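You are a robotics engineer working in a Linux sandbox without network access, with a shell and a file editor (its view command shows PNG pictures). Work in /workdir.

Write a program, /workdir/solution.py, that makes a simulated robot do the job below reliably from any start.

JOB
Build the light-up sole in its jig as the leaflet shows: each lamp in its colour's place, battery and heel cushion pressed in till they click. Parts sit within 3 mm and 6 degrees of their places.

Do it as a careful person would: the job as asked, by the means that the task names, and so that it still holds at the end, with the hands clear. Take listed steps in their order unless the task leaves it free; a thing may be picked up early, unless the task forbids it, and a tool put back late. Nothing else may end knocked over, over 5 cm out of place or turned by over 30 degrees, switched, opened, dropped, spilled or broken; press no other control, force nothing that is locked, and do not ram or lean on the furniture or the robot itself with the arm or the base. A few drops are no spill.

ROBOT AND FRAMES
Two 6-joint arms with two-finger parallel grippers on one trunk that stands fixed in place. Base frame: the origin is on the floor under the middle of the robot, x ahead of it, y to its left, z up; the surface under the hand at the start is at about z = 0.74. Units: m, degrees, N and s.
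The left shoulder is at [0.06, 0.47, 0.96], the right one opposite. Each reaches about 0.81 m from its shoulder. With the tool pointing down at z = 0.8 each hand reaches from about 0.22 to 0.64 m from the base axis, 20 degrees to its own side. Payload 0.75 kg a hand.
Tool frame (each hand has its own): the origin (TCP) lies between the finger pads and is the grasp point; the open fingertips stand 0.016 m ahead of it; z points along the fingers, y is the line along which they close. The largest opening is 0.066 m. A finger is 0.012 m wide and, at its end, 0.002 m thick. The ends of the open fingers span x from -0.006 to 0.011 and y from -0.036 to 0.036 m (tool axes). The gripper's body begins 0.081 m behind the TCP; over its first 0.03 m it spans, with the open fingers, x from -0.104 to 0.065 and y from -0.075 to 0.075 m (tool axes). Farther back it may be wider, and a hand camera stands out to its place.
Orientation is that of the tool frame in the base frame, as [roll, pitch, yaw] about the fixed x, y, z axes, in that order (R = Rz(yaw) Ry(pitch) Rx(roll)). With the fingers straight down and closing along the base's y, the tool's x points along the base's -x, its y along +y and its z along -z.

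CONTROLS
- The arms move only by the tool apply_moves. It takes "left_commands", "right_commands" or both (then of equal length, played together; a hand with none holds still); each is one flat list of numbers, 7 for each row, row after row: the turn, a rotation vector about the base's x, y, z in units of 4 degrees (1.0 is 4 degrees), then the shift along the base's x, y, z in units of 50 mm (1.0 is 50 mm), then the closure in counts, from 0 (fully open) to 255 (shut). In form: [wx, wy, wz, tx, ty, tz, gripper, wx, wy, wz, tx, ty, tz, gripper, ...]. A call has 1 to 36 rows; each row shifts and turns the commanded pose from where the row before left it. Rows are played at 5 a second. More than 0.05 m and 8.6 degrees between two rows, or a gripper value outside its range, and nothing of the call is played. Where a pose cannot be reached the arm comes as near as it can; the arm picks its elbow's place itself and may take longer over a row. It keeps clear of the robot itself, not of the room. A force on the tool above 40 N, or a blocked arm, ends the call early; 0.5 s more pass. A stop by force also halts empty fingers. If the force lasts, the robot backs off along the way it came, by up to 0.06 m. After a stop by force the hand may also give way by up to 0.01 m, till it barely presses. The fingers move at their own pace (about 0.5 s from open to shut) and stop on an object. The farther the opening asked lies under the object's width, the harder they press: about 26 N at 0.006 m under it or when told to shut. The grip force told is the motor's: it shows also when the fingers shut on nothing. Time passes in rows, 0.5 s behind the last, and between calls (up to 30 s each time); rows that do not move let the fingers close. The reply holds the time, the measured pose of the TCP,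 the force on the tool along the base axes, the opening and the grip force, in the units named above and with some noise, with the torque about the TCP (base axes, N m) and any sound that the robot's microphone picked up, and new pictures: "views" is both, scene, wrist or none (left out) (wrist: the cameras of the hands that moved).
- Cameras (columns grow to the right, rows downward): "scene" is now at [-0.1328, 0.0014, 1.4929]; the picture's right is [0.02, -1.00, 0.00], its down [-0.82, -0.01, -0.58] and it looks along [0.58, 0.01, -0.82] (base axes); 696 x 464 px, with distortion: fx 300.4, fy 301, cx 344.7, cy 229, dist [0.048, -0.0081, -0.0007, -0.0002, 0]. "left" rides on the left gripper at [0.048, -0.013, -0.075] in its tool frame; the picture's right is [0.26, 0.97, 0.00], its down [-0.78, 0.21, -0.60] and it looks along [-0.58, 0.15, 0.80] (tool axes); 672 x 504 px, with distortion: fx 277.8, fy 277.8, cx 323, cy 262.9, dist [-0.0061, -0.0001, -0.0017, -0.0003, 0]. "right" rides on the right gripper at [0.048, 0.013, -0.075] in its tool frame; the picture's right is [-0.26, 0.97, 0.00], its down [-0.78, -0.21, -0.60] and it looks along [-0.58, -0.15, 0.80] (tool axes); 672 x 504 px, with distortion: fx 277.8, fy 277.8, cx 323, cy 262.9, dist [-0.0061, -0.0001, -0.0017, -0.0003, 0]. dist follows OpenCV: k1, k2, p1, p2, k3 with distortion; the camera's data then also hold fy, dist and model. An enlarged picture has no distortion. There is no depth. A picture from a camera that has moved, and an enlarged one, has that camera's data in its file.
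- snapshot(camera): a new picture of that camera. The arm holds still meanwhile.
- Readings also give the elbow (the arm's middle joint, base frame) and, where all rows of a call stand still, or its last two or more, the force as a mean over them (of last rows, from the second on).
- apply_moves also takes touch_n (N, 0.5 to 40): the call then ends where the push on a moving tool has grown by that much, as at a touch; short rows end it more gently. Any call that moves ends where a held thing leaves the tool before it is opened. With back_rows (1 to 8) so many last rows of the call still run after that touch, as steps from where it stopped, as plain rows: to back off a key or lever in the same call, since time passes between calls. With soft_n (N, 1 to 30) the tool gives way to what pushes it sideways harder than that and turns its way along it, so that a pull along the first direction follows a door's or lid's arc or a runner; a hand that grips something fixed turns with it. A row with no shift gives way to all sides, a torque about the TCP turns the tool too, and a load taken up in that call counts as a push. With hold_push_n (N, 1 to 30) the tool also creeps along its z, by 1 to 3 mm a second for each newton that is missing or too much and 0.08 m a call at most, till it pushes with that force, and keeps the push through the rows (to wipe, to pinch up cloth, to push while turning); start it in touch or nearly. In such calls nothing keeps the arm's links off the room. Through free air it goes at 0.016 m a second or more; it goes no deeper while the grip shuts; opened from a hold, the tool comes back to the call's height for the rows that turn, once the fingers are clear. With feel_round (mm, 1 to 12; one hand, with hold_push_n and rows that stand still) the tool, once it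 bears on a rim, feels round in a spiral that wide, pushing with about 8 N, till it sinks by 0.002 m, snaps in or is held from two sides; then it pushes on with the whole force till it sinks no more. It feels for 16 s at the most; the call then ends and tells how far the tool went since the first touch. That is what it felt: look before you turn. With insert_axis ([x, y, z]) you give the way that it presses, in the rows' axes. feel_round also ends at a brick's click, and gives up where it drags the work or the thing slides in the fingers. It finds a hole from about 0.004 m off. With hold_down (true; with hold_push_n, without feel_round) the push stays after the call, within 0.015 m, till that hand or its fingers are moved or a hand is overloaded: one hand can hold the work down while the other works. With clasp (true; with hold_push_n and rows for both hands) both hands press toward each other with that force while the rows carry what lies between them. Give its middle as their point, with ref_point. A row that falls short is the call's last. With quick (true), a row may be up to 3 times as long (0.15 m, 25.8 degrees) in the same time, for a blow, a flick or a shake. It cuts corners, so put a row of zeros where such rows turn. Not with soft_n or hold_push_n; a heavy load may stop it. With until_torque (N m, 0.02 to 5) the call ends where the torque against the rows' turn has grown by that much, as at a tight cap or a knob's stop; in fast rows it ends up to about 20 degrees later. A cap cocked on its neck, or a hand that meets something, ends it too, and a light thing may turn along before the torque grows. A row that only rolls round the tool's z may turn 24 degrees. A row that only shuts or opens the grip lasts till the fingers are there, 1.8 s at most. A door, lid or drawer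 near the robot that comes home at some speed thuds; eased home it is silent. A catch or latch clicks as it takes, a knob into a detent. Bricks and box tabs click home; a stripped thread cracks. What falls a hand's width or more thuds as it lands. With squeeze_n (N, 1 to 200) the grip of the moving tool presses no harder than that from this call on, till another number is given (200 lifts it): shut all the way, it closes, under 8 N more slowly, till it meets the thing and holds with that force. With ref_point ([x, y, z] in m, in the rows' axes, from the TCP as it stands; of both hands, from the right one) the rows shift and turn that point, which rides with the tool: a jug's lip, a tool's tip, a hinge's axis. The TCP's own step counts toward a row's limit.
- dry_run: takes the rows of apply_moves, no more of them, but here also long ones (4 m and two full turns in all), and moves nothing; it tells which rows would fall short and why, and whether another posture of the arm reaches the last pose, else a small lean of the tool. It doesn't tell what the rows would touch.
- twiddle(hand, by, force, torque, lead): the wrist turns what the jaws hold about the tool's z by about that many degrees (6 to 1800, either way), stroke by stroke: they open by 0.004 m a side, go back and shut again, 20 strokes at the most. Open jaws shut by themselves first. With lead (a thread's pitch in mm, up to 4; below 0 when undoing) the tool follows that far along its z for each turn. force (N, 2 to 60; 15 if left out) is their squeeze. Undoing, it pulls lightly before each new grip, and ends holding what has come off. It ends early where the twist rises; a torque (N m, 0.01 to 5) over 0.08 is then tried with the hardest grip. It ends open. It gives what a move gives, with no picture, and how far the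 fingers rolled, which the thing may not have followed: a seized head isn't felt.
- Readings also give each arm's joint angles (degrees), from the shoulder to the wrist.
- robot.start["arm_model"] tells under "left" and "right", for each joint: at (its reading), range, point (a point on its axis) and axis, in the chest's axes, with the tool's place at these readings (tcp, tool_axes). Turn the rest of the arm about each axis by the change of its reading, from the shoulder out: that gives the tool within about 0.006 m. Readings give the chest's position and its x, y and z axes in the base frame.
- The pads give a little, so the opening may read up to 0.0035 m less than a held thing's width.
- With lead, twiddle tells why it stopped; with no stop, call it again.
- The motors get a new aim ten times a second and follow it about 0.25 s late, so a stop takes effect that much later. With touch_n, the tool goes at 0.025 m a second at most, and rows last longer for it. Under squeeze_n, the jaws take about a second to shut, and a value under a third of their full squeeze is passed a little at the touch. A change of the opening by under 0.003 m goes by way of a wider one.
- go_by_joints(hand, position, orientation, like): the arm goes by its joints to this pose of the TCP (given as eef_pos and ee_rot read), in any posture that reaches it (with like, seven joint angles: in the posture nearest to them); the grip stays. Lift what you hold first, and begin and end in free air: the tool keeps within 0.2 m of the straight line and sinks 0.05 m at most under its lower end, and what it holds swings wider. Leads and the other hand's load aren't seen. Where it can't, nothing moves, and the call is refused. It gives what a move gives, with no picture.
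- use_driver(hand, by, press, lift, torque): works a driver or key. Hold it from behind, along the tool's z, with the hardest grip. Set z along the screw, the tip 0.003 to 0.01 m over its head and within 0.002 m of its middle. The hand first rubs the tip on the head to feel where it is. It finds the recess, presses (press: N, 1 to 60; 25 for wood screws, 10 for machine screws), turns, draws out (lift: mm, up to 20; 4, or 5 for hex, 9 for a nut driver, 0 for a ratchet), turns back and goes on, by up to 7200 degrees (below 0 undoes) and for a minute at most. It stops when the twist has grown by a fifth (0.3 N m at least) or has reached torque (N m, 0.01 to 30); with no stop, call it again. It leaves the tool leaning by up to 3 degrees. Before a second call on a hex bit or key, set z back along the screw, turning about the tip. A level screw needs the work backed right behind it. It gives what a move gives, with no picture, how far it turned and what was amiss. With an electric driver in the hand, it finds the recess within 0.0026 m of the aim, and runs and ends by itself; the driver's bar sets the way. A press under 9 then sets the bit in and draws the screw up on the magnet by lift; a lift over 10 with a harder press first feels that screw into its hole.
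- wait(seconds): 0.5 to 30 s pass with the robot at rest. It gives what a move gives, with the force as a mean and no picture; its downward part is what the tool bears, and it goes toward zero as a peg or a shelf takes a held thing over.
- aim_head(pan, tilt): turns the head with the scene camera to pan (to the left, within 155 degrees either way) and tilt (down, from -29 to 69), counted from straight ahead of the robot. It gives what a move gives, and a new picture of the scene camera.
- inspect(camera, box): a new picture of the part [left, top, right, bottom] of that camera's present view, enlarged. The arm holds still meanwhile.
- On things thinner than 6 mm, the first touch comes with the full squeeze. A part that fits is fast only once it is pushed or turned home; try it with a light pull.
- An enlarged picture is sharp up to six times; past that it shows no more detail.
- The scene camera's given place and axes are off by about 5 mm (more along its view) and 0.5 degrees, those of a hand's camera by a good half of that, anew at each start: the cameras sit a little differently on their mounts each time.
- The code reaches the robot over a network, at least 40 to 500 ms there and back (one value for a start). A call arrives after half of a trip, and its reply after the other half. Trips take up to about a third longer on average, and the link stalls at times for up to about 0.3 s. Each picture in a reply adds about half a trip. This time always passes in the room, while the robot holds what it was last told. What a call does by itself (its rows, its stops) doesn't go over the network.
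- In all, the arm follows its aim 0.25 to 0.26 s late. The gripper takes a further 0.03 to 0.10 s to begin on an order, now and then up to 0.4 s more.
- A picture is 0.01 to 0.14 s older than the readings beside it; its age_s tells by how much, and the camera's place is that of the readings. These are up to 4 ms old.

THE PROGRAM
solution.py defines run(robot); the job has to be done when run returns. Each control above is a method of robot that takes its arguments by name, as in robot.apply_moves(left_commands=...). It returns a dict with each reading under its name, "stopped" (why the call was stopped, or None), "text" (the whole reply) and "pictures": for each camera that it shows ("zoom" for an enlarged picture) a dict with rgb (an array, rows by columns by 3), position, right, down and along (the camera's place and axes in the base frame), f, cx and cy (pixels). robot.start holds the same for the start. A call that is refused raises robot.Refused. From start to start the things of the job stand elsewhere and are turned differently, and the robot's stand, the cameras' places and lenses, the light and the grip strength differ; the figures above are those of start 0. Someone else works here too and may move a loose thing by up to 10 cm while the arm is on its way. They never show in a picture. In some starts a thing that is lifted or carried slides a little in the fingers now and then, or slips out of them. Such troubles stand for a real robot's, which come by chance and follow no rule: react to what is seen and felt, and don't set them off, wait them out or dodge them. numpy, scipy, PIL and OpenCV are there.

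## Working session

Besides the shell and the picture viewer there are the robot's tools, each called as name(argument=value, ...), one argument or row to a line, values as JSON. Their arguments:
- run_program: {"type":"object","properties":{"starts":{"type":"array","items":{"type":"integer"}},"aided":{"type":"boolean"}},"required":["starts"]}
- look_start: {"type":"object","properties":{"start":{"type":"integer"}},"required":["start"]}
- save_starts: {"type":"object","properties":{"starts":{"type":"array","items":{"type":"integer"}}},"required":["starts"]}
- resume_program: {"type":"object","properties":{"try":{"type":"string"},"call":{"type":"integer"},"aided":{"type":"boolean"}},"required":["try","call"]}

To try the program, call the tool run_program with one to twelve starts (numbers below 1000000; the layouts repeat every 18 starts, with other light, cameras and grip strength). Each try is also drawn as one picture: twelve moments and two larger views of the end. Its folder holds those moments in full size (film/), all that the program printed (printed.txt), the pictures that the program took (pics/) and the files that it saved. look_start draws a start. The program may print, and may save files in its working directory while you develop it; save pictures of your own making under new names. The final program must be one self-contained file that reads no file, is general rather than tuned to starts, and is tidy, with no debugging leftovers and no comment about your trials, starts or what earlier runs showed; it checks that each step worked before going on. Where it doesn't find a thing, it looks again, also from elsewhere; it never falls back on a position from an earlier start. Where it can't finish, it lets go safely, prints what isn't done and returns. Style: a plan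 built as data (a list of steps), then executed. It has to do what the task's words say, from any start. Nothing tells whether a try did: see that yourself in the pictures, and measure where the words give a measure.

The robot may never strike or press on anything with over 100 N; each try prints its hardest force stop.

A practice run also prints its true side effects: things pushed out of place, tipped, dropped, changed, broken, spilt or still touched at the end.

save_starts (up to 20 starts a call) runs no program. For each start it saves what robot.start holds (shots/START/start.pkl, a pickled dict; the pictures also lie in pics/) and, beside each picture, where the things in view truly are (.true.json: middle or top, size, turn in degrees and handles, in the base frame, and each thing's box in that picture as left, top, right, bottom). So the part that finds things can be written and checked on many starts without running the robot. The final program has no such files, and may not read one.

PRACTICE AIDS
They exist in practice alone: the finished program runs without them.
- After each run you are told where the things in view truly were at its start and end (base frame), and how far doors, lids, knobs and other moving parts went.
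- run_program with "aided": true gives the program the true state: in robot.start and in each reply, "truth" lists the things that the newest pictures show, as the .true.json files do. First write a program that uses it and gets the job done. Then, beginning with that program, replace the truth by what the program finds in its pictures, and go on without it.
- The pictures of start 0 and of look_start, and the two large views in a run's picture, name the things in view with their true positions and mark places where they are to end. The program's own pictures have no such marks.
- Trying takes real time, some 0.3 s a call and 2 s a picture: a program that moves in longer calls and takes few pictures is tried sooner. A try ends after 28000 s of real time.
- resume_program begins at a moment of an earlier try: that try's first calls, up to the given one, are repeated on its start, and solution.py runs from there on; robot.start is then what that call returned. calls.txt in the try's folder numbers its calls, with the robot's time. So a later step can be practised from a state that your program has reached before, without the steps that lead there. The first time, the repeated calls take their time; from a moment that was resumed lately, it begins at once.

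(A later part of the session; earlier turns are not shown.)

run_program(
  starts=[18,19,22,24,26,27,29,13],
)

```text
start 18: the program ran to its end; ended at 909 s after 494 calls; force stops 0; side effects: none; picture: runs/021_start18/film.png
truly, at the start (base frame, m): flasher module middle [0.403, 0.099, 0.745], turned 72.0 degrees; sole stiffener middle [0.588, 0.345, 0.747], turned 167.0 degrees; forefoot pad middle [0.655, 0.228, 0.747], turned -148.0 degrees; lamp capsule middle [0.352, -0.193, 0.747], turned 78.0 degrees; lamp capsule middle [0.499, 0.051, 0.747], turned 55.0 degrees; lamp capsule middle [0.535, -0.239, 0.747], turned 109.0 degrees; lamp capsule middle [0.408, -0.029, 0.747], turned 159.0 degrees; lamp capsule middle [0.459, -0.009, 0.747], turned -132.0 degrees; lamp capsule middle [0.444, -0.084, 0.747], turned -163.0 degrees; midsole middle [0.61, -0.269, 0.748], turned -93.0 degrees; flasher battery middle [0.526, 0.207, 0.745], turned -64.0 degrees; heel cushion middle [0.482, 0.104, 0.745], turned -2.0 degrees; outsole middle [0.605, 0.03, 0.755], turned -90.0 degrees
truly, at the end (base frame, m): flasher module middle [0.604, 0.101, 0.761], turned 90.0 degrees; sole stiffener middle [0.603, 0.041, 0.763], turned -90.0 degrees; forefoot pad middle [0.605, -0.028, 0.763], turned -89.0 degrees; lamp capsule middle [0.579, 0.062, 0.763], turned 115.0 degrees; lamp capsule middle [0.635, -0.026, 0.763], turned 57.0 degrees; lamp capsule middle [0.574, -0.026, 0.763], turned 131.0 degrees; lamp capsule middle [0.626, 0.062, 0.763], turned 169.0 degrees; lamp capsule middle [0.631, 0.018, 0.763], turned -164.0 degrees; lamp capsule middle [0.573, 0.018, 0.763], turned -155.0 degrees; midsole middle [0.603, 0.031, 0.77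], turned -89.0 degrees; flasher battery middle [0.604, 0.101, 0.766], turned -90.0 degrees; heel cushion middle [0.603, 0.102, 0.78], turned -2.0 degrees
ALL DONE [] {}

start 19: the program ran to its end; ended at 832 s after 494 calls; force stops 0; side effects: none; picture: runs/021_start19/film.png
truly, at the start (base frame, m): flasher module middle [0.522, 0.222, 0.745], turned 109.0 degrees; sole stiffener middle [0.641, 0.236, 0.747], turned 179.0 degrees; forefoot pad middle [0.492, 0.312, 0.747], turned -132.0 degrees; lamp capsule middle [0.619, -0.251, 0.747], turned -71.0 degrees; lamp capsule middle [0.395, 0.023, 0.747], turned 58.0 degrees; lamp capsule middle [0.647, -0.204, 0.747], turned 80.0 degrees; lamp capsule middle [0.535, -0.27, 0.747], turned 128.0 degrees; lamp capsule middle [0.576, -0.165, 0.747], turned 132.0 degrees; lamp capsule middle [0.475, -0.055, 0.747], turned 158.0 degrees; midsole middle [0.371, -0.213, 0.748], turned 112.0 degrees; flasher battery middle [0.563, 0.382, 0.745], turned -112.0 degrees; heel cushion middle [0.762, 0.32, 0.745], turned 173.0 degrees; outsole middle [0.555, 0.03, 0.755], turned -90.0 degrees
truly, at the end (base frame, m): flasher module middle [0.554, 0.1, 0.761], turned 90.0 degrees; sole stiffener middle [0.553, 0.041, 0.763], turned 90.0 degrees; lamp capsule middle [0.586, -0.026, 0.763], turned 47.0 degrees; lamp capsule middle [0.525, -0.027, 0.763], turned 89.0 degrees; lamp capsule middle [0.576, 0.062, 0.763], turned 176.0 degrees; lamp capsule middle [0.529, 0.062, 0.763], turned 180.0 degrees; lamp capsule middle [0.523, 0.018, 0.763], turned 178.0 degrees; midsole middle [0.554, 0.031, 0.77], turned -89.0 degrees; heel cushion middle [0.554, 0.102, 0.78], turned 123.0 degrees
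ALL DONE [] {}

start 22: the program ran to its end; ended at 342 s after 138 calls; force stops 0; side effects: none; picture: runs/021_start22/film.png
truly, at the start (base frame, m): flasher module middle [0.599, 0.237, 0.745], turned 151.0 degrees; sole stiffener middle [0.362, 0.019, 0.747], turned -1.0 degrees; forefoot pad middle [0.707, 0.287, 0.747], turned 167.0 degrees; lamp capsule middle [0.448, -0.037, 0.747], turned 180.0 degrees; lamp capsule middle [0.39, -0.361, 0.747], turned -168.0 degrees; lamp capsule middle [0.33, -0.024, 0.747], turned 52.0 degrees; lamp capsule middle [0.433, -0.002, 0.747], turned 65.0 degrees; lamp capsule middle [0.454, -0.19, 0.747], turned 142.0 degrees; lamp capsule middle [0.379, -0.214, 0.747], turned -40.0 degrees; midsole middle [0.532, -0.341, 0.748], turned -84.0 degrees; flasher battery middle [0.398, 0.262, 0.745], turned -99.0 degrees; heel cushion middle [0.473, 0.242, 0.745], turned -49.0 degrees; outsole middle [0.555, -0.02, 0.755], turned -90.0 degrees
truly, at the end (base frame, m): flasher module middle [0.555, 0.051, 0.761], turned 90.0 degrees; sole stiffener middle [0.554, -0.009, 0.763], turned 90.0 degrees; forefoot pad middle [0.708, 0.286, 0.747], turned 167.0 degrees; lamp capsule middle [0.448, -0.037, 0.747], turned 180.0 degrees; lamp capsule middle [0.39, -0.361, 0.747], turned -168.0 degrees; lamp capsule middle [0.33, -0.024, 0.747], turned 52.0 degrees; lamp capsule middle [0.433, -0.002, 0.747], turned 65.0 degrees; lamp capsule middle [0.454, -0.19, 0.747], turned 142.0 degrees; lamp capsule middle [0.379, -0.214, 0.747], turned -40.0 degrees; midsole middle [0.532, -0.341, 0.748], turned -84.0 degrees; flasher battery middle [0.398, 0.262, 0.745], turned -99.0 degrees; heel cushion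 middle [0.473, 0.242, 0.745], turned -49.0 degrees; leaflet middle [0.766, -0.011, 0.873], turned -84.0 degrees; outsole middle [0.555, -0.02, 0.755], turned -90.0 degrees
[48] SETBACK the left arm cannot reach that far
[55] SETBACK the left arm cannot reach that far
[62] SETBACK the left arm cannot reach that far
[97] SETBACK the stiffener is no longer where it was
Putting it back: the left arm cannot reach that far
[137] SETBACK the left arm cannot reach that far
Traceback (most recent call last):
  File "solution.py", line 1530, in run
    try: _run(_Rec(robot))
         ~~~~^^^^^^^^^^^^^
  File "solution.py", line 1535, in _run
    while job.bench.to_do() and job.advance(): pass
                                ~~~~~~~~~~~^^
  File "solution.py", line 1478, in advance
    self.attempt(self.fetch, step)
    ~~~~~~~~~~~~^^^^^^^^^^^^^^^^^^
  File "solution.py", line 1491, in attempt
    self.withdraw()
    ~~~~~~~~~~~~~^^
  File "solution.py", line 1452, in withdraw
    arm.glide(shift(z=max(15, 815 - arm.tool()[2, 3])) @ arm.tool())
    ~~~~~~~~~^^^^^^^^^^^^^^^^^^^^^^^^^^^^^^^^^^^^^^^^^^^^^^^^^^^^^^^
  File "solution.py", line 447, in glide
    start, goal = self.tool(), self.must_solve(pose)
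                               ~~~~~~~~~~~~~~~^^^^^^
  File "solution.py", line 392, in must_solve
    raise Setback(f'the {self.side} arm cannot reach that far')
<run_path>.Setback: the left arm cannot reach that far

start 24: the program ran to its end; ended at 534 s after 354 calls; force stops 0; side effects: none; picture: runs/021_start24/film.png
truly, at the start (base frame, m): flasher module middle [0.682, 0.234, 0.745], turned 149.0 degrees; sole stiffener middle [0.397, 0.274, 0.747], turned 3.0 degrees; forefoot pad middle [0.361, 0.366, 0.747], turned -91.0 degrees; lamp capsule middle [0.433, -0.078, 0.747], turned 142.0 degrees; lamp capsule middle [0.58, -0.227, 0.747], turned -180.0 degrees; lamp capsule middle [0.447, 0.055, 0.747], turned -84.0 degrees; lamp capsule middle [0.529, 0.307, 0.747], turned 174.0 degrees; lamp capsule middle [0.396, 0.085, 0.747], turned 106.0 degrees; lamp capsule middle [0.666, 0.073, 0.747], turned -49.0 degrees; midsole middle [0.709, -0.225, 0.748], turned 54.0 degrees; flasher battery middle [0.404, 0.342, 0.745], turned -97.0 degrees; heel cushion middle [0.421, 0.515, 0.745], turned 17.0 degrees; outsole middle [0.555, 0.13, 0.755], turned -90.0 degrees
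truly, at the end (base frame, m): flasher module middle [0.555, 0.201, 0.761], turned 90.0 degrees; sole stiffener middle [0.554, 0.141, 0.763], turned 90.0 degrees; forefoot pad middle [0.556, 0.072, 0.763], turned -90.0 degrees; lamp capsule middle [0.529, 0.163, 0.763], turned 161.0 degrees; lamp capsule middle [0.586, 0.074, 0.763], turned -147.0 degrees; lamp capsule middle [0.577, 0.162, 0.763], turned -64.0 degrees; lamp capsule middle [0.529, 0.307, 0.747], turned 174.0 degrees; lamp capsule middle [0.582, 0.118, 0.763], turned 135.0 degrees; lamp capsule middle [0.666, 0.073, 0.747], turned -49.0 degrees; midsole middle [0.709, -0.225, 0.748], turned 54.0 degrees; flasher battery middle [0.555, 0.201, 0.766], turned -90.0 degrees; heel cushion middle [0.421, 0.515, 0.745], turned 17.0 degrees
[330] SETBACK no green lamp is to be seen within reach
[333] SETBACK no green lamp is to be seen within reach
[336] SETBACK no green lamp is to be seen within reach
[339] SETBACK no green lamp is to be seen within reach
[342] SETBACK no green lamp is to be seen within reach
[345] SETBACK no green lamp is to be seen within reach
[348] SETBACK no green lamp is to be seen within reach
[351] SETBACK no green lamp is to be seen within reach
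NOT DONE ['green lamp', 'blue lamp', 'midsole', 'heel cushion'] {'green lamp': 9}

start 26: the program ran to its end; ended at 1359 s after 697 calls; force stops 0; side effects: none; picture: runs/021_start26/film.png
truly, at the start (base frame, m): flasher module middle [0.584, 0.233, 0.745], turned -11.0 degrees; sole stiffener middle [0.638, 0.247, 0.747], turned 89.0 degrees; forefoot pad middle [0.439, 0.154, 0.747], turned 161.0 degrees; lamp capsule middle [0.635, 0.071, 0.747], turned -128.0 degrees; lamp capsule middle [0.329, 0.043, 0.747], turned 136.0 degrees; lamp capsule middle [0.522, -0.187, 0.747], turned 94.0 degrees; lamp capsule middle [0.445, 0.045, 0.747], turned 30.0 degrees; lamp capsule middle [0.553, -0.221, 0.747], turned 139.0 degrees; lamp capsule middle [0.401, -0.044, 0.747], turned 23.0 degrees; midsole middle [0.702, -0.304, 0.748], turned 97.0 degrees; flasher battery middle [0.582, 0.391, 0.745], turned -85.0 degrees; heel cushion middle [0.42, 0.331, 0.745], turned -172.0 degrees; outsole middle [0.555, 0.03, 0.755], turned -90.0 degrees
truly, at the end (base frame, m): flasher module middle [0.554, 0.102, 0.761], turned 90.0 degrees; sole stiffener middle [0.553, 0.042, 0.763], turned 90.0 degrees; forefoot pad middle [0.555, -0.032, 0.769], turned 73.0 degrees; lamp capsule middle [0.582, 0.018, 0.763], turned -131.0 degrees; lamp capsule middle [0.523, 0.019, 0.763], turned 145.0 degrees; lamp capsule middle [0.525, -0.025, 0.763], turned 88.0 degrees; lamp capsule middle [0.577, 0.063, 0.763], turned 42.0 degrees; lamp capsule middle [0.53, 0.063, 0.763], turned -164.0 degrees; lamp capsule middle [0.586, -0.026, 0.763], turned 26.0 degrees; midsole middle [0.333, -0.141, 0.748], turned -96.0 degrees; flasher battery middle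 [0.554, 0.102, 0.766], turned -89.0 degrees; heel cushion middle [0.42, 0.331, 0.745], turned -172.0 degrees
[392] STOP stopped in row 4 (right hand): the held thing left the tool; the commanded pose is now the measured one []
[392] SETBACK the right arm was stopped: stopped in row 4 (right hand): the held thing left the tool; the commanded pose is now the measured one
[408] STOP stopped in row 5 (right hand): the held thing left the tool; the commanded pose is now the measured one []
[408] SETBACK the right arm was stopped: stopped in row 5 (right hand): the held thing left the tool; the commanded pose is now the measured one
[423] STOP stopped in row 5 (right hand): the held thing left the tool; the commanded pose is now the measured one []
[423] SETBACK the right arm was stopped: stopped in row 5 (right hand): the held thing left the tool; the commanded pose is now the measured one
[438] STOP stopped in row 5 (right hand): the held thing left the tool; the commanded pose is now the measured one []
[438] SETBACK the right arm was stopped: stopped in row 5 (right hand): the held thing left the tool; the commanded pose is now the measured one
[454] STOP stopped in row 5 (right hand): the held thing left the tool; the commanded pose is now the measured one []
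[454] SETBACK the right arm was stopped: stopped in row 5 (right hand): the held thing left the tool; the commanded pose is now the measured one
[471] STOP stopped in row 5 (right hand): the held thing left the tool; the commanded pose is now the measured one []
[471] SETBACK the right arm was stopped: stopped in row 5 (right hand): the held thing left the tool; the commanded pose is now the measured one
[488] SETBACK the midsole has slipped out of the fingers
Putting it back: the midsole does not go in
[609] SETBACK no forefoot pad is to be seen within reach
[626] SETBACK no forefoot pad is to be seen within reach
[643] SETBACK no forefoot pad is to be seen within reach
[660] SETBACK no forefoot pad is to be seen within reach
[677] SETBACK no forefoot pad is to be seen within reach
[694] SETBACK no forefoot pad is to be seen within reach
NOT DONE ['forefoot pad', 'battery', 'midsole', 'heel cushion'] {'flasher module': 3, 'forefoot pad': 9, 'midsole': 8}

start 27: the program ran to its end; ended at 870 s after 535 calls; force stops 0; side effects: none; picture: runs/021_start27/film.png
truly, at the start (base frame, m): flasher module middle [0.518, 0.337, 0.745], turned -86.0 degrees; sole stiffener middle [0.387, 0.316, 0.747], turned -22.0 degrees; forefoot pad middle [0.624, 0.559, 0.747], turned 6.0 degrees; lamp capsule middle [0.485, -0.252, 0.747], turned 65.0 degrees; lamp capsule middle [0.456, 0.08, 0.747], turned 25.0 degrees; lamp capsule middle [0.585, -0.024, 0.747], turned -81.0 degrees; lamp capsule middle [0.635, 0.091, 0.747], turned -78.0 degrees; lamp capsule middle [0.428, 0.19, 0.747], turned -25.0 degrees; lamp capsule middle [0.402, -0.148, 0.747], turned 103.0 degrees; midsole middle [0.649, -0.262, 0.748], turned 85.0 degrees; flasher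 battery middle [0.448, 0.377, 0.745], turned -133.0 degrees; heel cushion middle [0.395, 0.489, 0.745], turned 150.0 degrees; outsole middle [0.555, 0.13, 0.755], turned -90.0 degrees
truly, at the end (base frame, m): flasher module middle [0.555, 0.202, 0.761], turned -90.0 degrees; sole stiffener middle [0.553, 0.141, 0.763], turned 90.0 degrees; lamp capsule middle [0.529, 0.163, 0.763], turned 99.0 degrees; lamp capsule middle [0.585, 0.074, 0.763], turned 45.0 degrees; lamp capsule middle [0.524, 0.075, 0.763], turned -81.0 degrees; lamp capsule middle [0.577, 0.163, 0.763], turned -69.0 degrees; lamp capsule middle [0.581, 0.119, 0.763], turned -25.0 degrees; lamp capsule middle [0.523, 0.119, 0.763], turned 102.0 degrees; midsole middle [0.553, 0.131, 0.77], turned -90.0 degrees; heel cushion middle [0.554, 0.202, 0.78], turned 144.0 degrees
ALL DONE [] {'stiffener': 3}

start 29: the program ran to its end; ended at 1028 s after 502 calls; force stops 0; side effects: none; picture: runs/021_start29/film.png
truly, at the start (base frame, m): flasher module middle [0.547, 0.231, 0.745], turned 154.0 degrees; sole stiffener middle [0.371, -0.056, 0.747], turned -26.0 degrees; forefoot pad middle [0.657, 0.164, 0.747], turned -150.0 degrees; lamp capsule middle [0.376, -0.103, 0.747], turned -60.0 degrees; lamp capsule middle [0.486, -0.22, 0.747], turned 119.0 degrees; lamp capsule middle [0.664, -0.091, 0.747], turned 176.0 degrees; lamp capsule middle [0.514, -0.265, 0.747], turned -133.0 degrees; lamp capsule middle [0.455, -0.06, 0.747], turned -128.0 degrees; lamp capsule middle [0.536, -0.218, 0.747], turned 77.0 degrees; midsole middle [0.671, -0.322, 0.748], turned 113.0 degrees; flasher battery middle [0.452, 0.183, 0.745], turned -64.0 degrees; heel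 cushion middle [0.304, 0.074, 0.745], turned 118.0 degrees; outsole middle [0.555, -0.02, 0.755], turned -90.0 degrees
truly, at the end (base frame, m): flasher module middle [0.553, 0.051, 0.761], turned 91.0 degrees; sole stiffener middle [0.553, -0.009, 0.763], turned -90.0 degrees; forefoot pad middle [0.556, -0.078, 0.763], turned 90.0 degrees; lamp capsule middle [0.529, 0.012, 0.763], turned -41.0 degrees; lamp capsule middle [0.523, -0.032, 0.763], turned 129.0 degrees; lamp capsule middle [0.525, -0.076, 0.763], turned 141.0 degrees; midsole middle [0.553, -0.019, 0.77], turned -89.0 degrees; flasher battery middle [0.553, 0.051, 0.766], turned -90.0 degrees; heel cushion middle [0.552, 0.052, 0.78], turned 138.0 degrees
ALL DONE [] {}

start 13: the program ran to its end; ended at 964 s after 532 calls; force stops 0; side effects: none; picture: runs/021_start13/film.png
truly, at the start (base frame, m): flasher module middle [0.341, 0.285, 0.745], turned -97.0 degrees; sole stiffener middle [0.49, 0.31, 0.747], turned 67.0 degrees; forefoot pad middle [0.657, 0.348, 0.747], turned 22.0 degrees; lamp capsule middle [0.434, 0.047, 0.747], turned -154.0 degrees; lamp capsule middle [0.615, -0.063, 0.747], turned 17.0 degrees; lamp capsule middle [0.41, 0.002, 0.747], turned -44.0 degrees; lamp capsule middle [0.7, 0.194, 0.747], turned 140.0 degrees; lamp capsule middle [0.386, 0.055, 0.747], turned -180.0 degrees; lamp capsule middle [0.536, -0.081, 0.747], turned -172.0 degrees; midsole middle [0.574, -0.269, 0.748], turned -143.0 degrees; flasher battery middle [0.53, 0.492, 0.745], turned -104.0 degrees; heel cushion middle [0.461, 0.163, 0.745], turned -55.0 degrees; outsole middle [0.555, 0.13, 0.755], turned -90.0 degrees
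truly, at the end (base frame, m): flasher module middle [0.555, 0.202, 0.761], turned -90.0 degrees; sole stiffener middle [0.553, 0.142, 0.763], turned 90.0 degrees; forefoot pad middle [0.555, 0.072, 0.763], turned 90.0 degrees; lamp capsule middle [0.581, 0.119, 0.763], turned -139.0 degrees; lamp capsule middle [0.523, 0.119, 0.763], turned 36.0 degrees; lamp capsule middle [0.577, 0.163, 0.763], turned -24.0 degrees; lamp capsule middle [0.524, 0.075, 0.763], turned 149.0 degrees; lamp capsule middle [0.529, 0.163, 0.763], turned -168.0 degrees; midsole middle [0.554, 0.13, 0.77], turned -90.0 degrees; heel cushion middle [0.554, 0.201, 0.78], turned -34.0 degrees
ALL DONE [] {}
```

```bash
cd /workdir; ls; wc -l src/*.py; ls runs | tail -30
```

```text
dev
pics
runs
shots
solution.py
src
start0
  127 src/10_geometry.py
  104 src/20_things.py
  325 src/30_arm.py
  311 src/40_vision.py
  151 src/50_bench.py
  158 src/60_planner.py
  315 src/70_job.py
 1491 total
005_start0
006_start4
007_start15
008_start1
008_start21
009_start0
010_start0
011_start3
012_start3
013_start3
014_start3
015_start3
016_start3
017_start3
018_start3
019_start3
020_start10
020_start11
020_start12
020_start7
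020_start8
020_start9
021_start13
021_start18
021_start19
021_start22
021_start24
021_start26
021_start27
021_start29
```

```bash
cd /workdir; cat src/10_geometry.py src/20_things.py src/30_arm.py
```

```text
"""Builds the light-up sole in its jig.

The scene camera finds the jig and the loose parts. Each arm first learns its own joint errors by
looking at the outsole. Every step of PLAN then picks a part, measures it in the fingers against the
outsole, sets it in and checks by camera that it sits. Lengths are in mm, angles in degrees, and a
pose is a 4 x 4 matrix.
"""
import copy
import itertools
import math
from collections import Counter, namedtuple
from dataclasses import dataclass

import cv2
import numpy as np
from numpy.linalg import inv, norm
from scipy.interpolate import CubicSpline
from scipy.ndimage import gaussian_filter1d
from scipy.optimize import least_squares
from scipy.spatial.transform import Rotation


class Setback(Exception):
    """An attempt went wrong; looking again and trying anew may mend it."""


# ---------------------------------------------------------------------------------------- geometry

def turn(axis, degrees):
    i, j = {'x': (1, 2), 'y': (2, 0), 'z': (0, 1)}[axis]
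    pose = np.eye(4)
    pose[i, i] = pose[j, j] = math.cos(math.radians(degrees))
    pose[j, i] = math.sin(math.radians(degrees))
    pose[i, j] = -pose[j, i]
    return pose


def shift(x=0.0, y=0.0, z=0.0):
    pose = np.eye(4)
    pose[:3, 3] = x, y, z
    return pose


def nudge(change):
    """The pose made of a shift (first three numbers) and a rotation vector (last three)."""
    pose = shift(*change[:3])
    pose[:3, :3] = cv2.Rodrigues(np.radians(np.asarray(change[3:], float)))[0]
    return pose


def gap(start, end):
    """The shift and the rotation vector that lead from one pose to another, in the outer axes."""
    twist = Rotation.from_matrix(end[:3, :3] @ start[:3, :3].T).as_rotvec(degrees=True)
    return np.r_[end[:3, 3] - start[:3, 3], twist]


def put(pose, points):
    return np.asarray(points, float) @ pose[:3, :3].T + pose[:3, 3]


def yaw_of(pose):
    return math.degrees(math.atan2(pose[1, 0], pose[0, 0]))


def lean_of(pose):
    return math.degrees(math.acos(np.clip(pose[2, 2], -1, 1)))


def level(pose, z):
    """The pose set upright at the given height."""
    return shift(pose[0, 3], pose[1, 3], z) @ turn('z', yaw_of(pose))


def wrap(degrees, period=360):
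    return (degrees + period / 2) % period - period / 2


def crossing(first, second):
    """The point of the second line that is nearest to the first; each is given by two points."""
    ways = np.column_stack([first[1] - first[0], second[0] - second[1]])
    return second[0] - ways[:, 1] * np.linalg.lstsq(ways, second[0] - first[0], rcond=None)[0][1]


def at_height(outline, z):
    return np.c_[outline, np.full(len(outline), float(z))]


def circle(diameter, corners=32):
    angles = np.linspace(0, 2 * np.pi, corners, endpoint=False)
    return diameter / 2 * np.c_[np.cos(angles), np.sin(angles)]


def oblong(length, width, radius):
    """A rectangle whose corners are rounded off in three facets, anticlockwise."""
    angles = np.radians([90 * corner + 30 * facet for corner in range(4) for facet in range(4)])
    sides = np.repeat([(1, 1), (-1, 1), (-1, -1), (1, -1)], 4, axis=0)
    return sides * (length / 2 - radius, width / 2 - radius) + radius * np.c_[np.cos(angles), np.sin(angles)]


def smooth(knots, count=128):
    curve = CubicSpline(np.arange(len(knots) + 1), knots + knots[:1], bc_type='periodic')
    return curve(np.linspace(0, len(knots), count, endpoint=False))


def inset(outline, by):
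    ahead = np.roll(outline, -1, axis=0) - np.roll(outline, 1, axis=0)
    return outline + by * ahead[:, ::-1] * (-1, 1) / norm(ahead, axis=1, keepdims=True)


def block(xs, ys, zs):
    return np.array(list(itertools.product(xs, ys, zs)), float)


def trace(corners, spacing, closed=True):
    """Evenly spaced points along a line of corners, and the line's direction at each."""
    corners = np.vstack([corners, corners[:1]]) if closed else np.asarray(corners, float)
    legs = np.diff(corners, axis=0)
    lengths = np.maximum(norm(legs, axis=1), 1e-9)
    ends = np.cumsum(lengths)
    way = np.arange(spacing / 2, ends[-1], spacing)
    leg = np.searchsorted(ends, way)
    directions = legs[leg] / lengths[leg, None]
    return corners[leg + 1] - directions * (ends[leg] - way)[:, None], directions


def join(edges):
    return tuple(np.vstack(column) for column in zip(*edges))


# ------------------------------------------------------------------------- the things, and the plan

TABLE_Z = 740.0
SOLE_Z = 762.0  # the outsole's top face, which also carries the sole's axes: x to the toe, z up

OUTSOLE = smooth([
    (106.5, 0), (106.8, 8.8), (103.8, 17.9), (96.5, 26.9), (83.9, 35.2), (65.1, 41.4), (40.6, 43.0),
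    (15.9, 39.5), (-3.7, 35.3), (-20.3, 33.6), (-38.4, 33.7), (-60.1, 34.0), (-82.3, 31.6), (-96.7, 25.0),
    (-103.3, 16.6), (-106.3, 8.2), (-107.0, 0), (-106.1, -8.2), (-102.9, -16.5), (-96.1, -24.8),
    (-81.7, -31.4), (-60.3, -34.1), (-39.7, -35.0), (-21.8, -36.7), (-3.7, -39.4), (17.3, -42.3),
    (40.5, -42.8), (61.6, -39.2), (78.5, -33.0), (90.9, -25.4), (99.1, -17.1), (104.0, -8.6)])
HEEL_HOLE = (-71.06, 0.42)
JIG_PINS = [(-110, -18.5), (-110, 20), (-9.5, -44.5), (-9.5, 42), (101.5, -24), (102, 31)]
ROUND = 10  # a round part is planned for in turns of this size

# Where the jaws may take a part: the place, the way the fingers lean, the width, how far down the
# fingers reach, and how much less fit this grip is for setting the part in.
Grip = namedtuple('Grip', 'x y heading width depth risk', defaults=[0])


class Kind:
    """A sort of part: an upright prism with a bevelled top edge, its origin in the middle of its foot.

    repeat is a turn after which it looks the same.
    """

    def __init__(self, name, tint, outline, height, bevel, repeat, grips):
        self.name, self.tint, self.outline, self.height = name, tint, outline, height
        self.repeat, self.grips = repeat, grips
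        self.top = at_height(inset(outline, bevel), height)
        self.corners = np.vstack([at_height(outline, 0), at_height(outline, height - bevel), self.top])
        self.radius = norm(outline, axis=1).max()

    def alike(self, pose):
        return [pose @ turn('z', yaw) for yaw in range(0, 360, self.repeat)]

    def above(self, height):
        """The corners of what shows of the part when it is sunk in up to this height."""
        return np.maximum(self.corners, (-math.inf, -math.inf, height))


def box_kind(name, tint, length, width, height, radius, bevel, depth, more_grips=()):
    grips = [Grip(0, 0, heading, across, reach, risk) for heading, across in ((0, width), (90, length))
             for reach, risk in ((depth, across > 52), (min(depth - 1, 5.5), 4))]
    return Kind(name, tint, oblong(length, width, radius), height, bevel, 180, [*grips, *more_grips])


def round_kind(name, tint, diameter, height, bevel, depths):
    grips = [Grip(0, 0, 0, diameter, depth, 3 * rank) for rank, depth in enumerate(depths)]
    return Kind(name, tint, circle(diameter), height, bevel, ROUND, grips)


def ring_grip(bearing, side):
    """A grip with one finger in the midsole's heel hole."""
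    x, y, _ = put(shift(*HEEL_HOLE) @ turn('z', bearing), (19.5, 2.5 * side, 0))
    return Grip(x, y, bearing + 90 * side, 21, 8, 7)


MODULE = box_kind('flasher module', 'green', 42, 34, 10, radius=5, bevel=0.6, depth=5.5)
STIFFENER = box_kind('stiffener', 'grey', 58, 15, 14, radius=3, bevel=0.6, depth=8)
PAD = box_kind('forefoot pad', 'yellow', 48, 30, 14, radius=12, bevel=1, depth=8, more_grips=[
    Grip(0, 0, 75, 48, 8, 1), Grip(0, 0, 105, 48, 8, 1), Grip(0, 0, 45, 44.4, 8, 6), Grip(0, 0, 135, 44.4, 8, 6)])
BATTERY = box_kind('battery', 'grey', 24, 16, 11, radius=2, bevel=0.6, depth=6)
CUSHION = round_kind('heel cushion', 'red', 30.2, 10, bevel=2, depths=(6, 5))
LAMPS = RED, GREEN, BLUE = [round_kind(f'{tint} lamp', tint, 14, 15, bevel=2.5, depths=(9.5, 7, 5.5))
                            for tint in ('red', 'green', 'blue')]
MIDSOLE = Kind('midsole', 'grey', inset(OUTSOLE, 4.9), 17, 0, 360,
               [Grip(x, 0, heading, 58.5, 12, risk) for x, risk in ((-48, 0), (-58, 0.2), (-68, 1)) for heading in (0, 180)]
               + [ring_grip(bearing, side) for bearing in range(90, 271, 30) for side in (-1, 1)])

Part = namedtuple('Part', 'kind pose')


@dataclass(frozen=True, eq=False)
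class Step:
    kind: Kind
    seat: tuple  # where the part's foot belongs, in the sole's axes
    rim: float = 0  # the height at which it begins to go in
    mouth: np.ndarray = None  # the outline of its pocket in the outsole
    base: Kind = None  # the part that it clicks into

    @property
    def depth(self):
        return self.rim - self.seat[2]


LAMP_MOUTH = circle(14.5)
PLAN = [
    Step(MODULE, (*HEEL_HOLE, -6), mouth=oblong(42.7, 34.7, 5.4)),
    Step(STIFFENER, (-11.16, -0.55, -6), mouth=oblong(58.7, 15.8, 3.4)),
    Step(PAD, (57.78, 1.46, -6), mouth=oblong(48.8, 30.8, 12.4)),
    Step(BATTERY, (*HEEL_HOLE, -1.8), rim=4, base=MODULE),
    Step(BLUE, (-32.13, 22.61, -6), mouth=LAMP_MOUTH),
    Step(RED, (11.83, 27.38, -6), mouth=LAMP_MOUTH),
    Step(GREEN, (55.81, 31.67, -6), mouth=LAMP_MOUTH),
    Step(RED, (-32.16, -24.61, -6), mouth=LAMP_MOUTH),
    Step(GREEN, (11.81, -30.68, -6), mouth=LAMP_MOUTH),
    Step(BLUE, (55.78, -29.41, -6), mouth=LAMP_MOUTH),
    Step(MIDSOLE, (-0.5, 0, 0), rim=9),
    Step(CUSHION, (-71.56, 0.42, 12.5), rim=17, base=MIDSOLE),
]
KINDS = list(dict.fromkeys(step.kind for step in PLAN))


# ---------------------------------------------------------------------------------------- the arms

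UPPER_ARM, FOREARM, HAND, ELBOW_SET = 305.95, 299.86, 199.76, 11.236
JOINT_LOW = np.array([-170, -95, 18, -168, 12, -171])
JOINT_HIGH = np.array([170, 68.3, 165, 168, 120, 171])
FULL_OPENING = 66.0
TIP = np.array([3.5, 0, 16])  # the middle of the fingertips, in the tool's axes
TIP_HALF = 4.8
CARRY_Z = 792.0
STIFFNESS = np.radians([170, 120, 220, 16, 70, 15]) * 1000  # N mm a degree
# How far the joints come to rest from their aims: after turning down, after turning up, in a slow descent.
LAG = np.array([[0.19, 2.7, 0.65, 0.1, 0.2, 0.1], [-0.08, 0.4, 0.15, -0.1, -0.05, -0.1]])
REST = np.array([0.05, 0.5, 0.38, 0, 0.07, 0])
ERROR_SPREAD = np.repeat([4, 8, 3, 0.3], [6, 3, 3, 3])


def tool_pointing(heading, tilt):
    """The tool with level jaws, its fingers leaning towards the heading and its camera on top."""
    return turn('z', heading) @ turn('y', -tilt) @ turn('x', 180)


def finger_section(opening, side, back):
    """The corners of a finger at some way back from its tip."""
    xs = TIP[0] - TIP_HALF - 0.36 * back, TIP[0] + TIP_HALF + 0.28 * back
    ys = side * (opening / 2 + 0.1 * back), side * (opening / 2 + 2.2 + 0.44 * back)
    return block(xs, ys, [TIP[2] - back])


def finger_edges(opening):
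    """The outline of the fingertips, as the hand's camera sees it."""
    lines = np.array([[(11.8, 11, -2), (8.6, 3.7, 14.5)], [(7.3, 0, 16), (-0.2, 0, 16)], [(-1.8, 0.15, 14.5), (-8.4, 2, -4)]])
    return join(trace(((line + (0, opening / 2, 0)) * (1, side, 1))[::side], 1.0, closed=False)
                for side in (-1, 1) for line in lines)


def finger_bodies(opening):
    """Convex bodies that hold all that the hand's camera sees of the fingers."""
    bodies = []
    for side in (-1, 1):
        bodies.append(np.vstack([finger_section(opening, side, back) for back in (0, 55)]))
        bodies.append(block((-26, 24), side * (opening / 2 + np.array([6, 60])), (-36, -56)))
    return bodies


GRIPPER_BODY = np.vstack([
    block(np.linspace(-28, 28, 5), np.linspace(-75, 75, 16), [-78]),
    block((40, 64), (-25, 0, 25), (-70, -100)),
    block((-50, -65, -80, -95), (-25, 0, 25), [-90]),
    block([-106], (-25, 0, 25), (-108, -140))])


def gripper_points(opening):
    backs = (0, 2, 4, 7, 10, 14, 18, 24, 32, 42, 54, 68)
    rings = [finger_section(opening, side, back) for side in (-1, 1) for back in backs]
    return np.vstack(rings + [(ring[:2] + ring[2:]) / 2 for ring in rings] + [GRIPPER_BODY])


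class Link:
    """The robot, with its newest readings."""

    def __init__(self, robot):
        self.robot, self.readings = robot, robot.start
        self.clicks = 0

    def call(self, control, **arguments):
        reply = getattr(self.robot, control)(**arguments)
        if 'left_eef_pos' in reply:
            self.readings = reply
        self.clicks += any(word in str(reply.get('heard')) for word in ('click', 'snap'))
        return reply


class Arm:
    """One arm: its kinematics, corrected by what its camera has seen, and moves that allow for friction."""

    def __init__(self, link, side):
        self.link, self.side = link, side
        self.sign = -1 if side == 'left' else 1
        self.shoulder = np.array([60, -470 * self.sign, 960.0])
        self.errors = np.zeros(15)  # of the six joints, of the shoulder's place, of the camera's mount
        self.sightings = []  # (joint readings, the camera's true pose)
        start = link.readings
        self.mount = inv(self.read_pose()) @ camera_pose(start['pictures'][side])
        view, edges = View(start['pictures'][side], self.mount), finger_edges(self.opening)
        fit = fit_edges(view, 1 - np.clip(view.rgb[..., 2] / 160, 0, 1), lambda pose: edges, np.eye(4),
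                        (3, 3, 3, 0.1, 0.1, 0.1), 8)
        self.tip_seen = put(inv(self.mount) @ fit.pose, TIP) if fit.share > 0.75 else None
        self.read = None, None  # the newest readings, and the joint angles worked out from them
        self.aim = self.joints.copy()
        self.closure = 0.0
        self.in_step = False  # whether self.aim is just what the robot holds as its aim

    # ---- readings

    def reading(self, name):
        return np.array(self.link.readings[f'{self.side}_{name}'], float)

    @property
    def opening(self):
        return 1000 * float(self.reading('opening'))

    def read_pose(self):
        pose = shift(*1000 * self.reading('eef_pos'))
        pose[:3, :3] = Rotation.from_euler('xyz', self.reading('ee_rot'), degrees=True).as_matrix()
        return pose

    @property
    def joints(self):
        """The joint angles, made finer with the help of the tool's pose."""
        if self.read[0] is not self.link.readings:
            joints = np.delete(self.reading('joint angles'), 2)
            weights = np.repeat([1 / 0.1, 1 / 0.04], 3)
            system = np.vstack([self.jacobian(joints) * weights[:, None], np.eye(6) / 0.03])
            misfit = np.r_[gap(self.chain(joints), self.read_pose()) * weights, np.zeros(6)]
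            self.read = self.link.readings, joints + np.linalg.lstsq(system, misfit, rcond=None)[0]
        return self.read[1]

    # ---- kinematics

    def chain(self, joints):
        waist, shoulder, elbow, roll, pitch, spin = joints
        return (shift(*self.shoulder) @ turn('z', self.sign * waist) @ turn('y', shoulder + ELBOW_SET)
                @ shift(z=UPPER_ARM) @ turn('y', elbow - ELBOW_SET) @ shift(z=FOREARM)
                @ turn('z', self.sign * roll) @ turn('y', pitch) @ shift(z=HAND) @ turn('z', self.sign * spin))

    def jacobian(self, joints):
        here = self.chain(joints)
        return np.array([gap(here, self.chain(joints + step)) for step in np.eye(6) / 100]).T * 100

    def tool(self, joints=None, errors=None):
        """Where the tool truly is at these joint readings."""
        errors = self.errors if errors is None else errors
        return shift(*errors[6:9]) @ self.chain((self.joints if joints is None else joints) + errors[:6])

    def camera(self, joints=None, errors=None):
        errors = self.errors if errors is None else errors
        return self.tool(joints, errors) @ self.mount @ nudge(errors[9:])

    def solve(self, pose, slack=0.0):
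        """The joint readings at which the tool truly has this pose, or None if it is out of reach."""
        x, y, z = pose[:3, 3] - HAND * pose[:3, 2] - self.shoulder - self.errors[6:9]
        reach = math.hypot(x, y, z)
        if not 100 < reach < UPPER_ARM + FOREARM:
            return None
        bend = math.degrees(math.acos((reach ** 2 - UPPER_ARM ** 2 - FOREARM ** 2) / (2 * UPPER_ARM * FOREARM)))
        rise = math.acos((reach ** 2 + UPPER_ARM ** 2 - FOREARM ** 2) / (2 * UPPER_ARM * reach))
        upper, waist = math.degrees(math.atan2(math.hypot(x, y), z) - rise), math.degrees(math.atan2(y, x))
        wrist = (turn('z', waist) @ turn('y', upper + bend)).T @ pose
        roll, spin = np.degrees([math.atan2(wrist[1, 2], wrist[0, 2]), math.atan2(wrist[2, 1], -wrist[2, 0])])
        joints = np.array([self.sign * waist, upper - ELBOW_SET, bend + ELBOW_SET,
                           self.sign * roll, lean_of(wrist), self.sign * spin]) - self.errors[:6]
        joints[5] = wrap(joints[5])
        give = slack * np.array([1, 0.4, 1, 1, 1, 1])
        return joints if np.all((joints > JOINT_LOW - give) & (joints < JOINT_HIGH + give)) else None

    def must_solve(self, pose):
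        joints = self.solve(pose, slack=3.5)
        if joints is None:
            raise Setback(f'the {self.side} arm cannot reach that far')
        return joints

    def calibrate(self):
        """Fits the arm's errors to all sightings of the outsole."""
        def misfit(errors):
            rows = [gap(self.camera(joints, errors), seen) / np.repeat([0.4, 0.15], 3)
                    for joints, seen in self.sightings]
            if self.tip_seen is not None:
                rows.append((put(self.mount @ nudge(errors[9:]), self.tip_seen) - TIP) / 0.2)
            return np.concatenate(rows + [errors / ERROR_SPREAD])

        fit = least_squares(misfit, self.errors, loss='soft_l1', f_scale=2)
        self.errors = fit.x
        return fit.fun[:6 * len(self.sightings)].reshape(-1, 6)

    # ---- moves

    def send(self, aims, **options):
        """Plays joint aims as rows, split up where they lie too far apart."""
        rows, start = [], self.aim
        for aim in aims:
            change = gap(self.chain(start), self.chain(aim))
            pieces = int(max(norm(change[:3]) / 46, norm(change[3:]) / 8)) + 1
            rows += [start + (aim - start) * (k + 1) / pieces for k in range(pieces)]
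            start = aim
        for first in range(0, len(rows), 36):
            commands = []
            for aim in rows[first:first + 36]:
                change = gap(self.chain(self.aim), self.chain(aim))
                commands += [*change[3:] / 4, *change[:3] / 50, self.closure]
                self.aim = aim
            reply = self.link.call('apply_moves', **{f'{self.side}_commands': list(map(float, commands))}, **options)
            if reply['stopped']:
                self.aim, self.in_step = self.joints.copy(), False
                break
        return reply

    def follow(self, path, **options):
        """Takes the joints along a path, leading each by its lag, and leaves them free of strain."""
        here, lag, aims = self.joints, LAG.mean(axis=0), []
        ways = np.zeros(6, int)
        for joints in path:
            moving = np.abs(joints - here) > 0.004
            ways = np.where(moving, np.sign(joints - here), ways).astype(int)
            lag = np.where(ways == 0, lag, LAG[(ways > 0).astype(int), range(6)])
            aims.append(joints - lag)
            here = joints
        reply = self.send(aims + [aims[-1]] * 2 + [here - LAG.mean(axis=0)], **options)
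        if reply['stopped']:
            raise Setback(f'the {self.side} arm was stopped: {reply["stopped"]}')
        return reply

    def glide(self, pose, pace=20.0, **options):
        """Moves the tool in a straight line, by at most pace a row."""
        start, goal = self.tool(), self.must_solve(pose)
        change = gap(start, pose)
        rows = int(max(norm(change[:3]) / pace, norm(change[3:]) / 6)) + 1
        path = []
        for share in np.arange(1, rows) / rows:
            between = self.joints + share * (goal - self.joints)
            astray = start[:3, 3] + share * change[:3] - self.tool(between)[:3, 3]
            between[:3] += np.linalg.solve(self.jacobian(between + self.errors[:6])[:3, :3], astray)
            path.append(between)
        return self.follow(path + [goal], **options)

    def steer(self, poses, pushes=0.0, **options):
        """A slow descent through these poses, the fingertips pressing down with so many newtons."""
        aims, waist = [], self.joints[0]
        for pose, push in zip(poses, np.broadcast_to(pushes, len(poses))):
            joints = self.must_solve(pose)
            tip = put(self.tool(joints), TIP)
            levers = np.array([tip[2] - put(self.tool(joints + step), TIP)[2] for step in np.degrees(np.eye(6)) / 1e4]) * 1e4
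            aims.append(joints - REST + push * levers / STIFFNESS)
            aims[-1][0] += np.clip(3 * (joints[0] - waist), -0.12, 0.12)
        reply = self.send(aims, **options)
        if reply['stopped']:
            raise Setback(f'the {self.side} arm was stopped: {reply["stopped"]}')
        return reply

    def swing(self, start, goal, points):
        """A path by the joints, raised wherever one of the tool's points would dip too low."""
        steps = int((np.abs(goal - start) / (3.5, 3.5, 3.5, 6, 6, 7.5)).max()) + 1
        floor = min(CARRY_Z, *(put(self.tool(joints), points)[:, 2].min() for joints in (start, goal)))
        path = []
        for share in np.arange(1, steps) / steps:
            joints = start + share * (goal - start)
            for _ in range(3):
                lowest = min(put(self.tool(joints), points), key=lambda point: point[2])
                joints[1] -= math.degrees(max(floor - lowest[2], 0) / norm((lowest - self.shoulder)[:2]))
            path.append(joints)
        return path + [goal]

    def travel(self, goal, terrain, load=np.zeros((0, 3))):
        """Goes to these joint angles over the things on the table; load is what the jaws hold."""
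        points = np.vstack([gripper_points(self.opening), load])
        drawn_in = [np.array([joints[0], 5, 100, 0, 65, joints[5]]) for joints in (self.joints, goal)]
        for stops in ([self.joints, goal], [self.joints, *drawn_in, goal]):
            path = [joints for leg in zip(stops, stops[1:]) for joints in self.swing(*leg, points)]
            if all(terrain.clearance(put(self.tool(joints), points), 'roomy') > 0 for joints in path[1:-2]):
                break
        self.follow(path)

    def set_jaws(self, opening, **options):
        self.closure = float(np.clip(255 * (1 - opening / FULL_OPENING), 0, 255))
        return self.send([self.aim] * 3, **options)

    def get_in_step(self):
        """Tells the robot an aim outright, so that rows count from a known pose. Needs free air."""
        self.aim = self.joints - LAG.mean(axis=0)
        pose = self.chain(self.aim)
        self.link.call('go_by_joints', hand=self.side, position=list(pose[:3, 3] / 1000),
                       orientation=list(Rotation.from_matrix(pose[:3, :3]).as_euler('xyz', degrees=True)),
                       like=list(np.insert(self.aim, 2, 0)))
        self.in_step = True

    # ---- the hand's camera

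    def look(self, at=None):
        """A picture from the hand, enlarged on the given points if there are any."""
        picture = self.link.robot.start['pictures'][self.side]
        if at is None:
            picture = self.link.call('snapshot', camera=self.side)['pictures'][self.side]
        else:
            box = View(picture, self.camera()).box_round(at)
            picture = self.link.call('inspect', camera=self.side, box=box)['pictures']['zoom']
        return View(picture, self.camera()).without(put(self.tool(), body) for body in finger_bodies(self.opening))


class Descent:
    """Lowers something that rides with the tool towards a pose, and learns from each step how to aim."""

    def __init__(self, arm, rider, goal):
        self.arm, self.rider, self.goal = arm, rider, goal
        self.trim = np.zeros(6)
        lever = goal[:3, 3] - arm.shoulder
        self.arc = -lever[:2] * lever[2] / (lever[:2] @ lever[:2])  # how the shoulder's give carries it sideways

    def miss(self):
        return gap(self.goal, self.arm.tool() @ self.rider)

    def tool_at(self, offset):
        pose = turn('z', self.trim[5]) @ self.goal
        pose[:3, 3] = self.goal[:3, 3] + self.trim[:3] + offset
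        return pose @ inv(self.rider)

    def rise(self, height, pace=20.0):
        self.arm.glide(self.tool_at((0, 0, height)), pace)

    def sink(self, height, pace=2.0):
        """Goes down through free air to this height over the goal."""
        start = self.miss()[2]
        heights = np.linspace(start, height, int(abs(start - height) / pace) + 2)[1:]
        self.arm.steer([self.tool_at((0, 0, z)) for z in heights])
        miss = self.miss()
        astray = np.r_[miss[:2] - self.arc * (miss[2] - height), (miss[2] - height) / 2, 0, 0, miss[5]]
        self.trim = np.clip(self.trim - 0.5 * astray, -4, 4)
        note('    sink', height, miss, self.arm.joints - self.arm.aim)
        return miss

    def bear(self, offsets, pushes):
        """Goes through these offsets from the goal while pressing down lightly."""
        reply = self.arm.steer([self.tool_at(offset) for offset in offsets], pushes)
        note('    bear', np.max(pushes), self.miss(), self.arm.reading('force'), reply.get('heard', ''))
        return self.miss()
```

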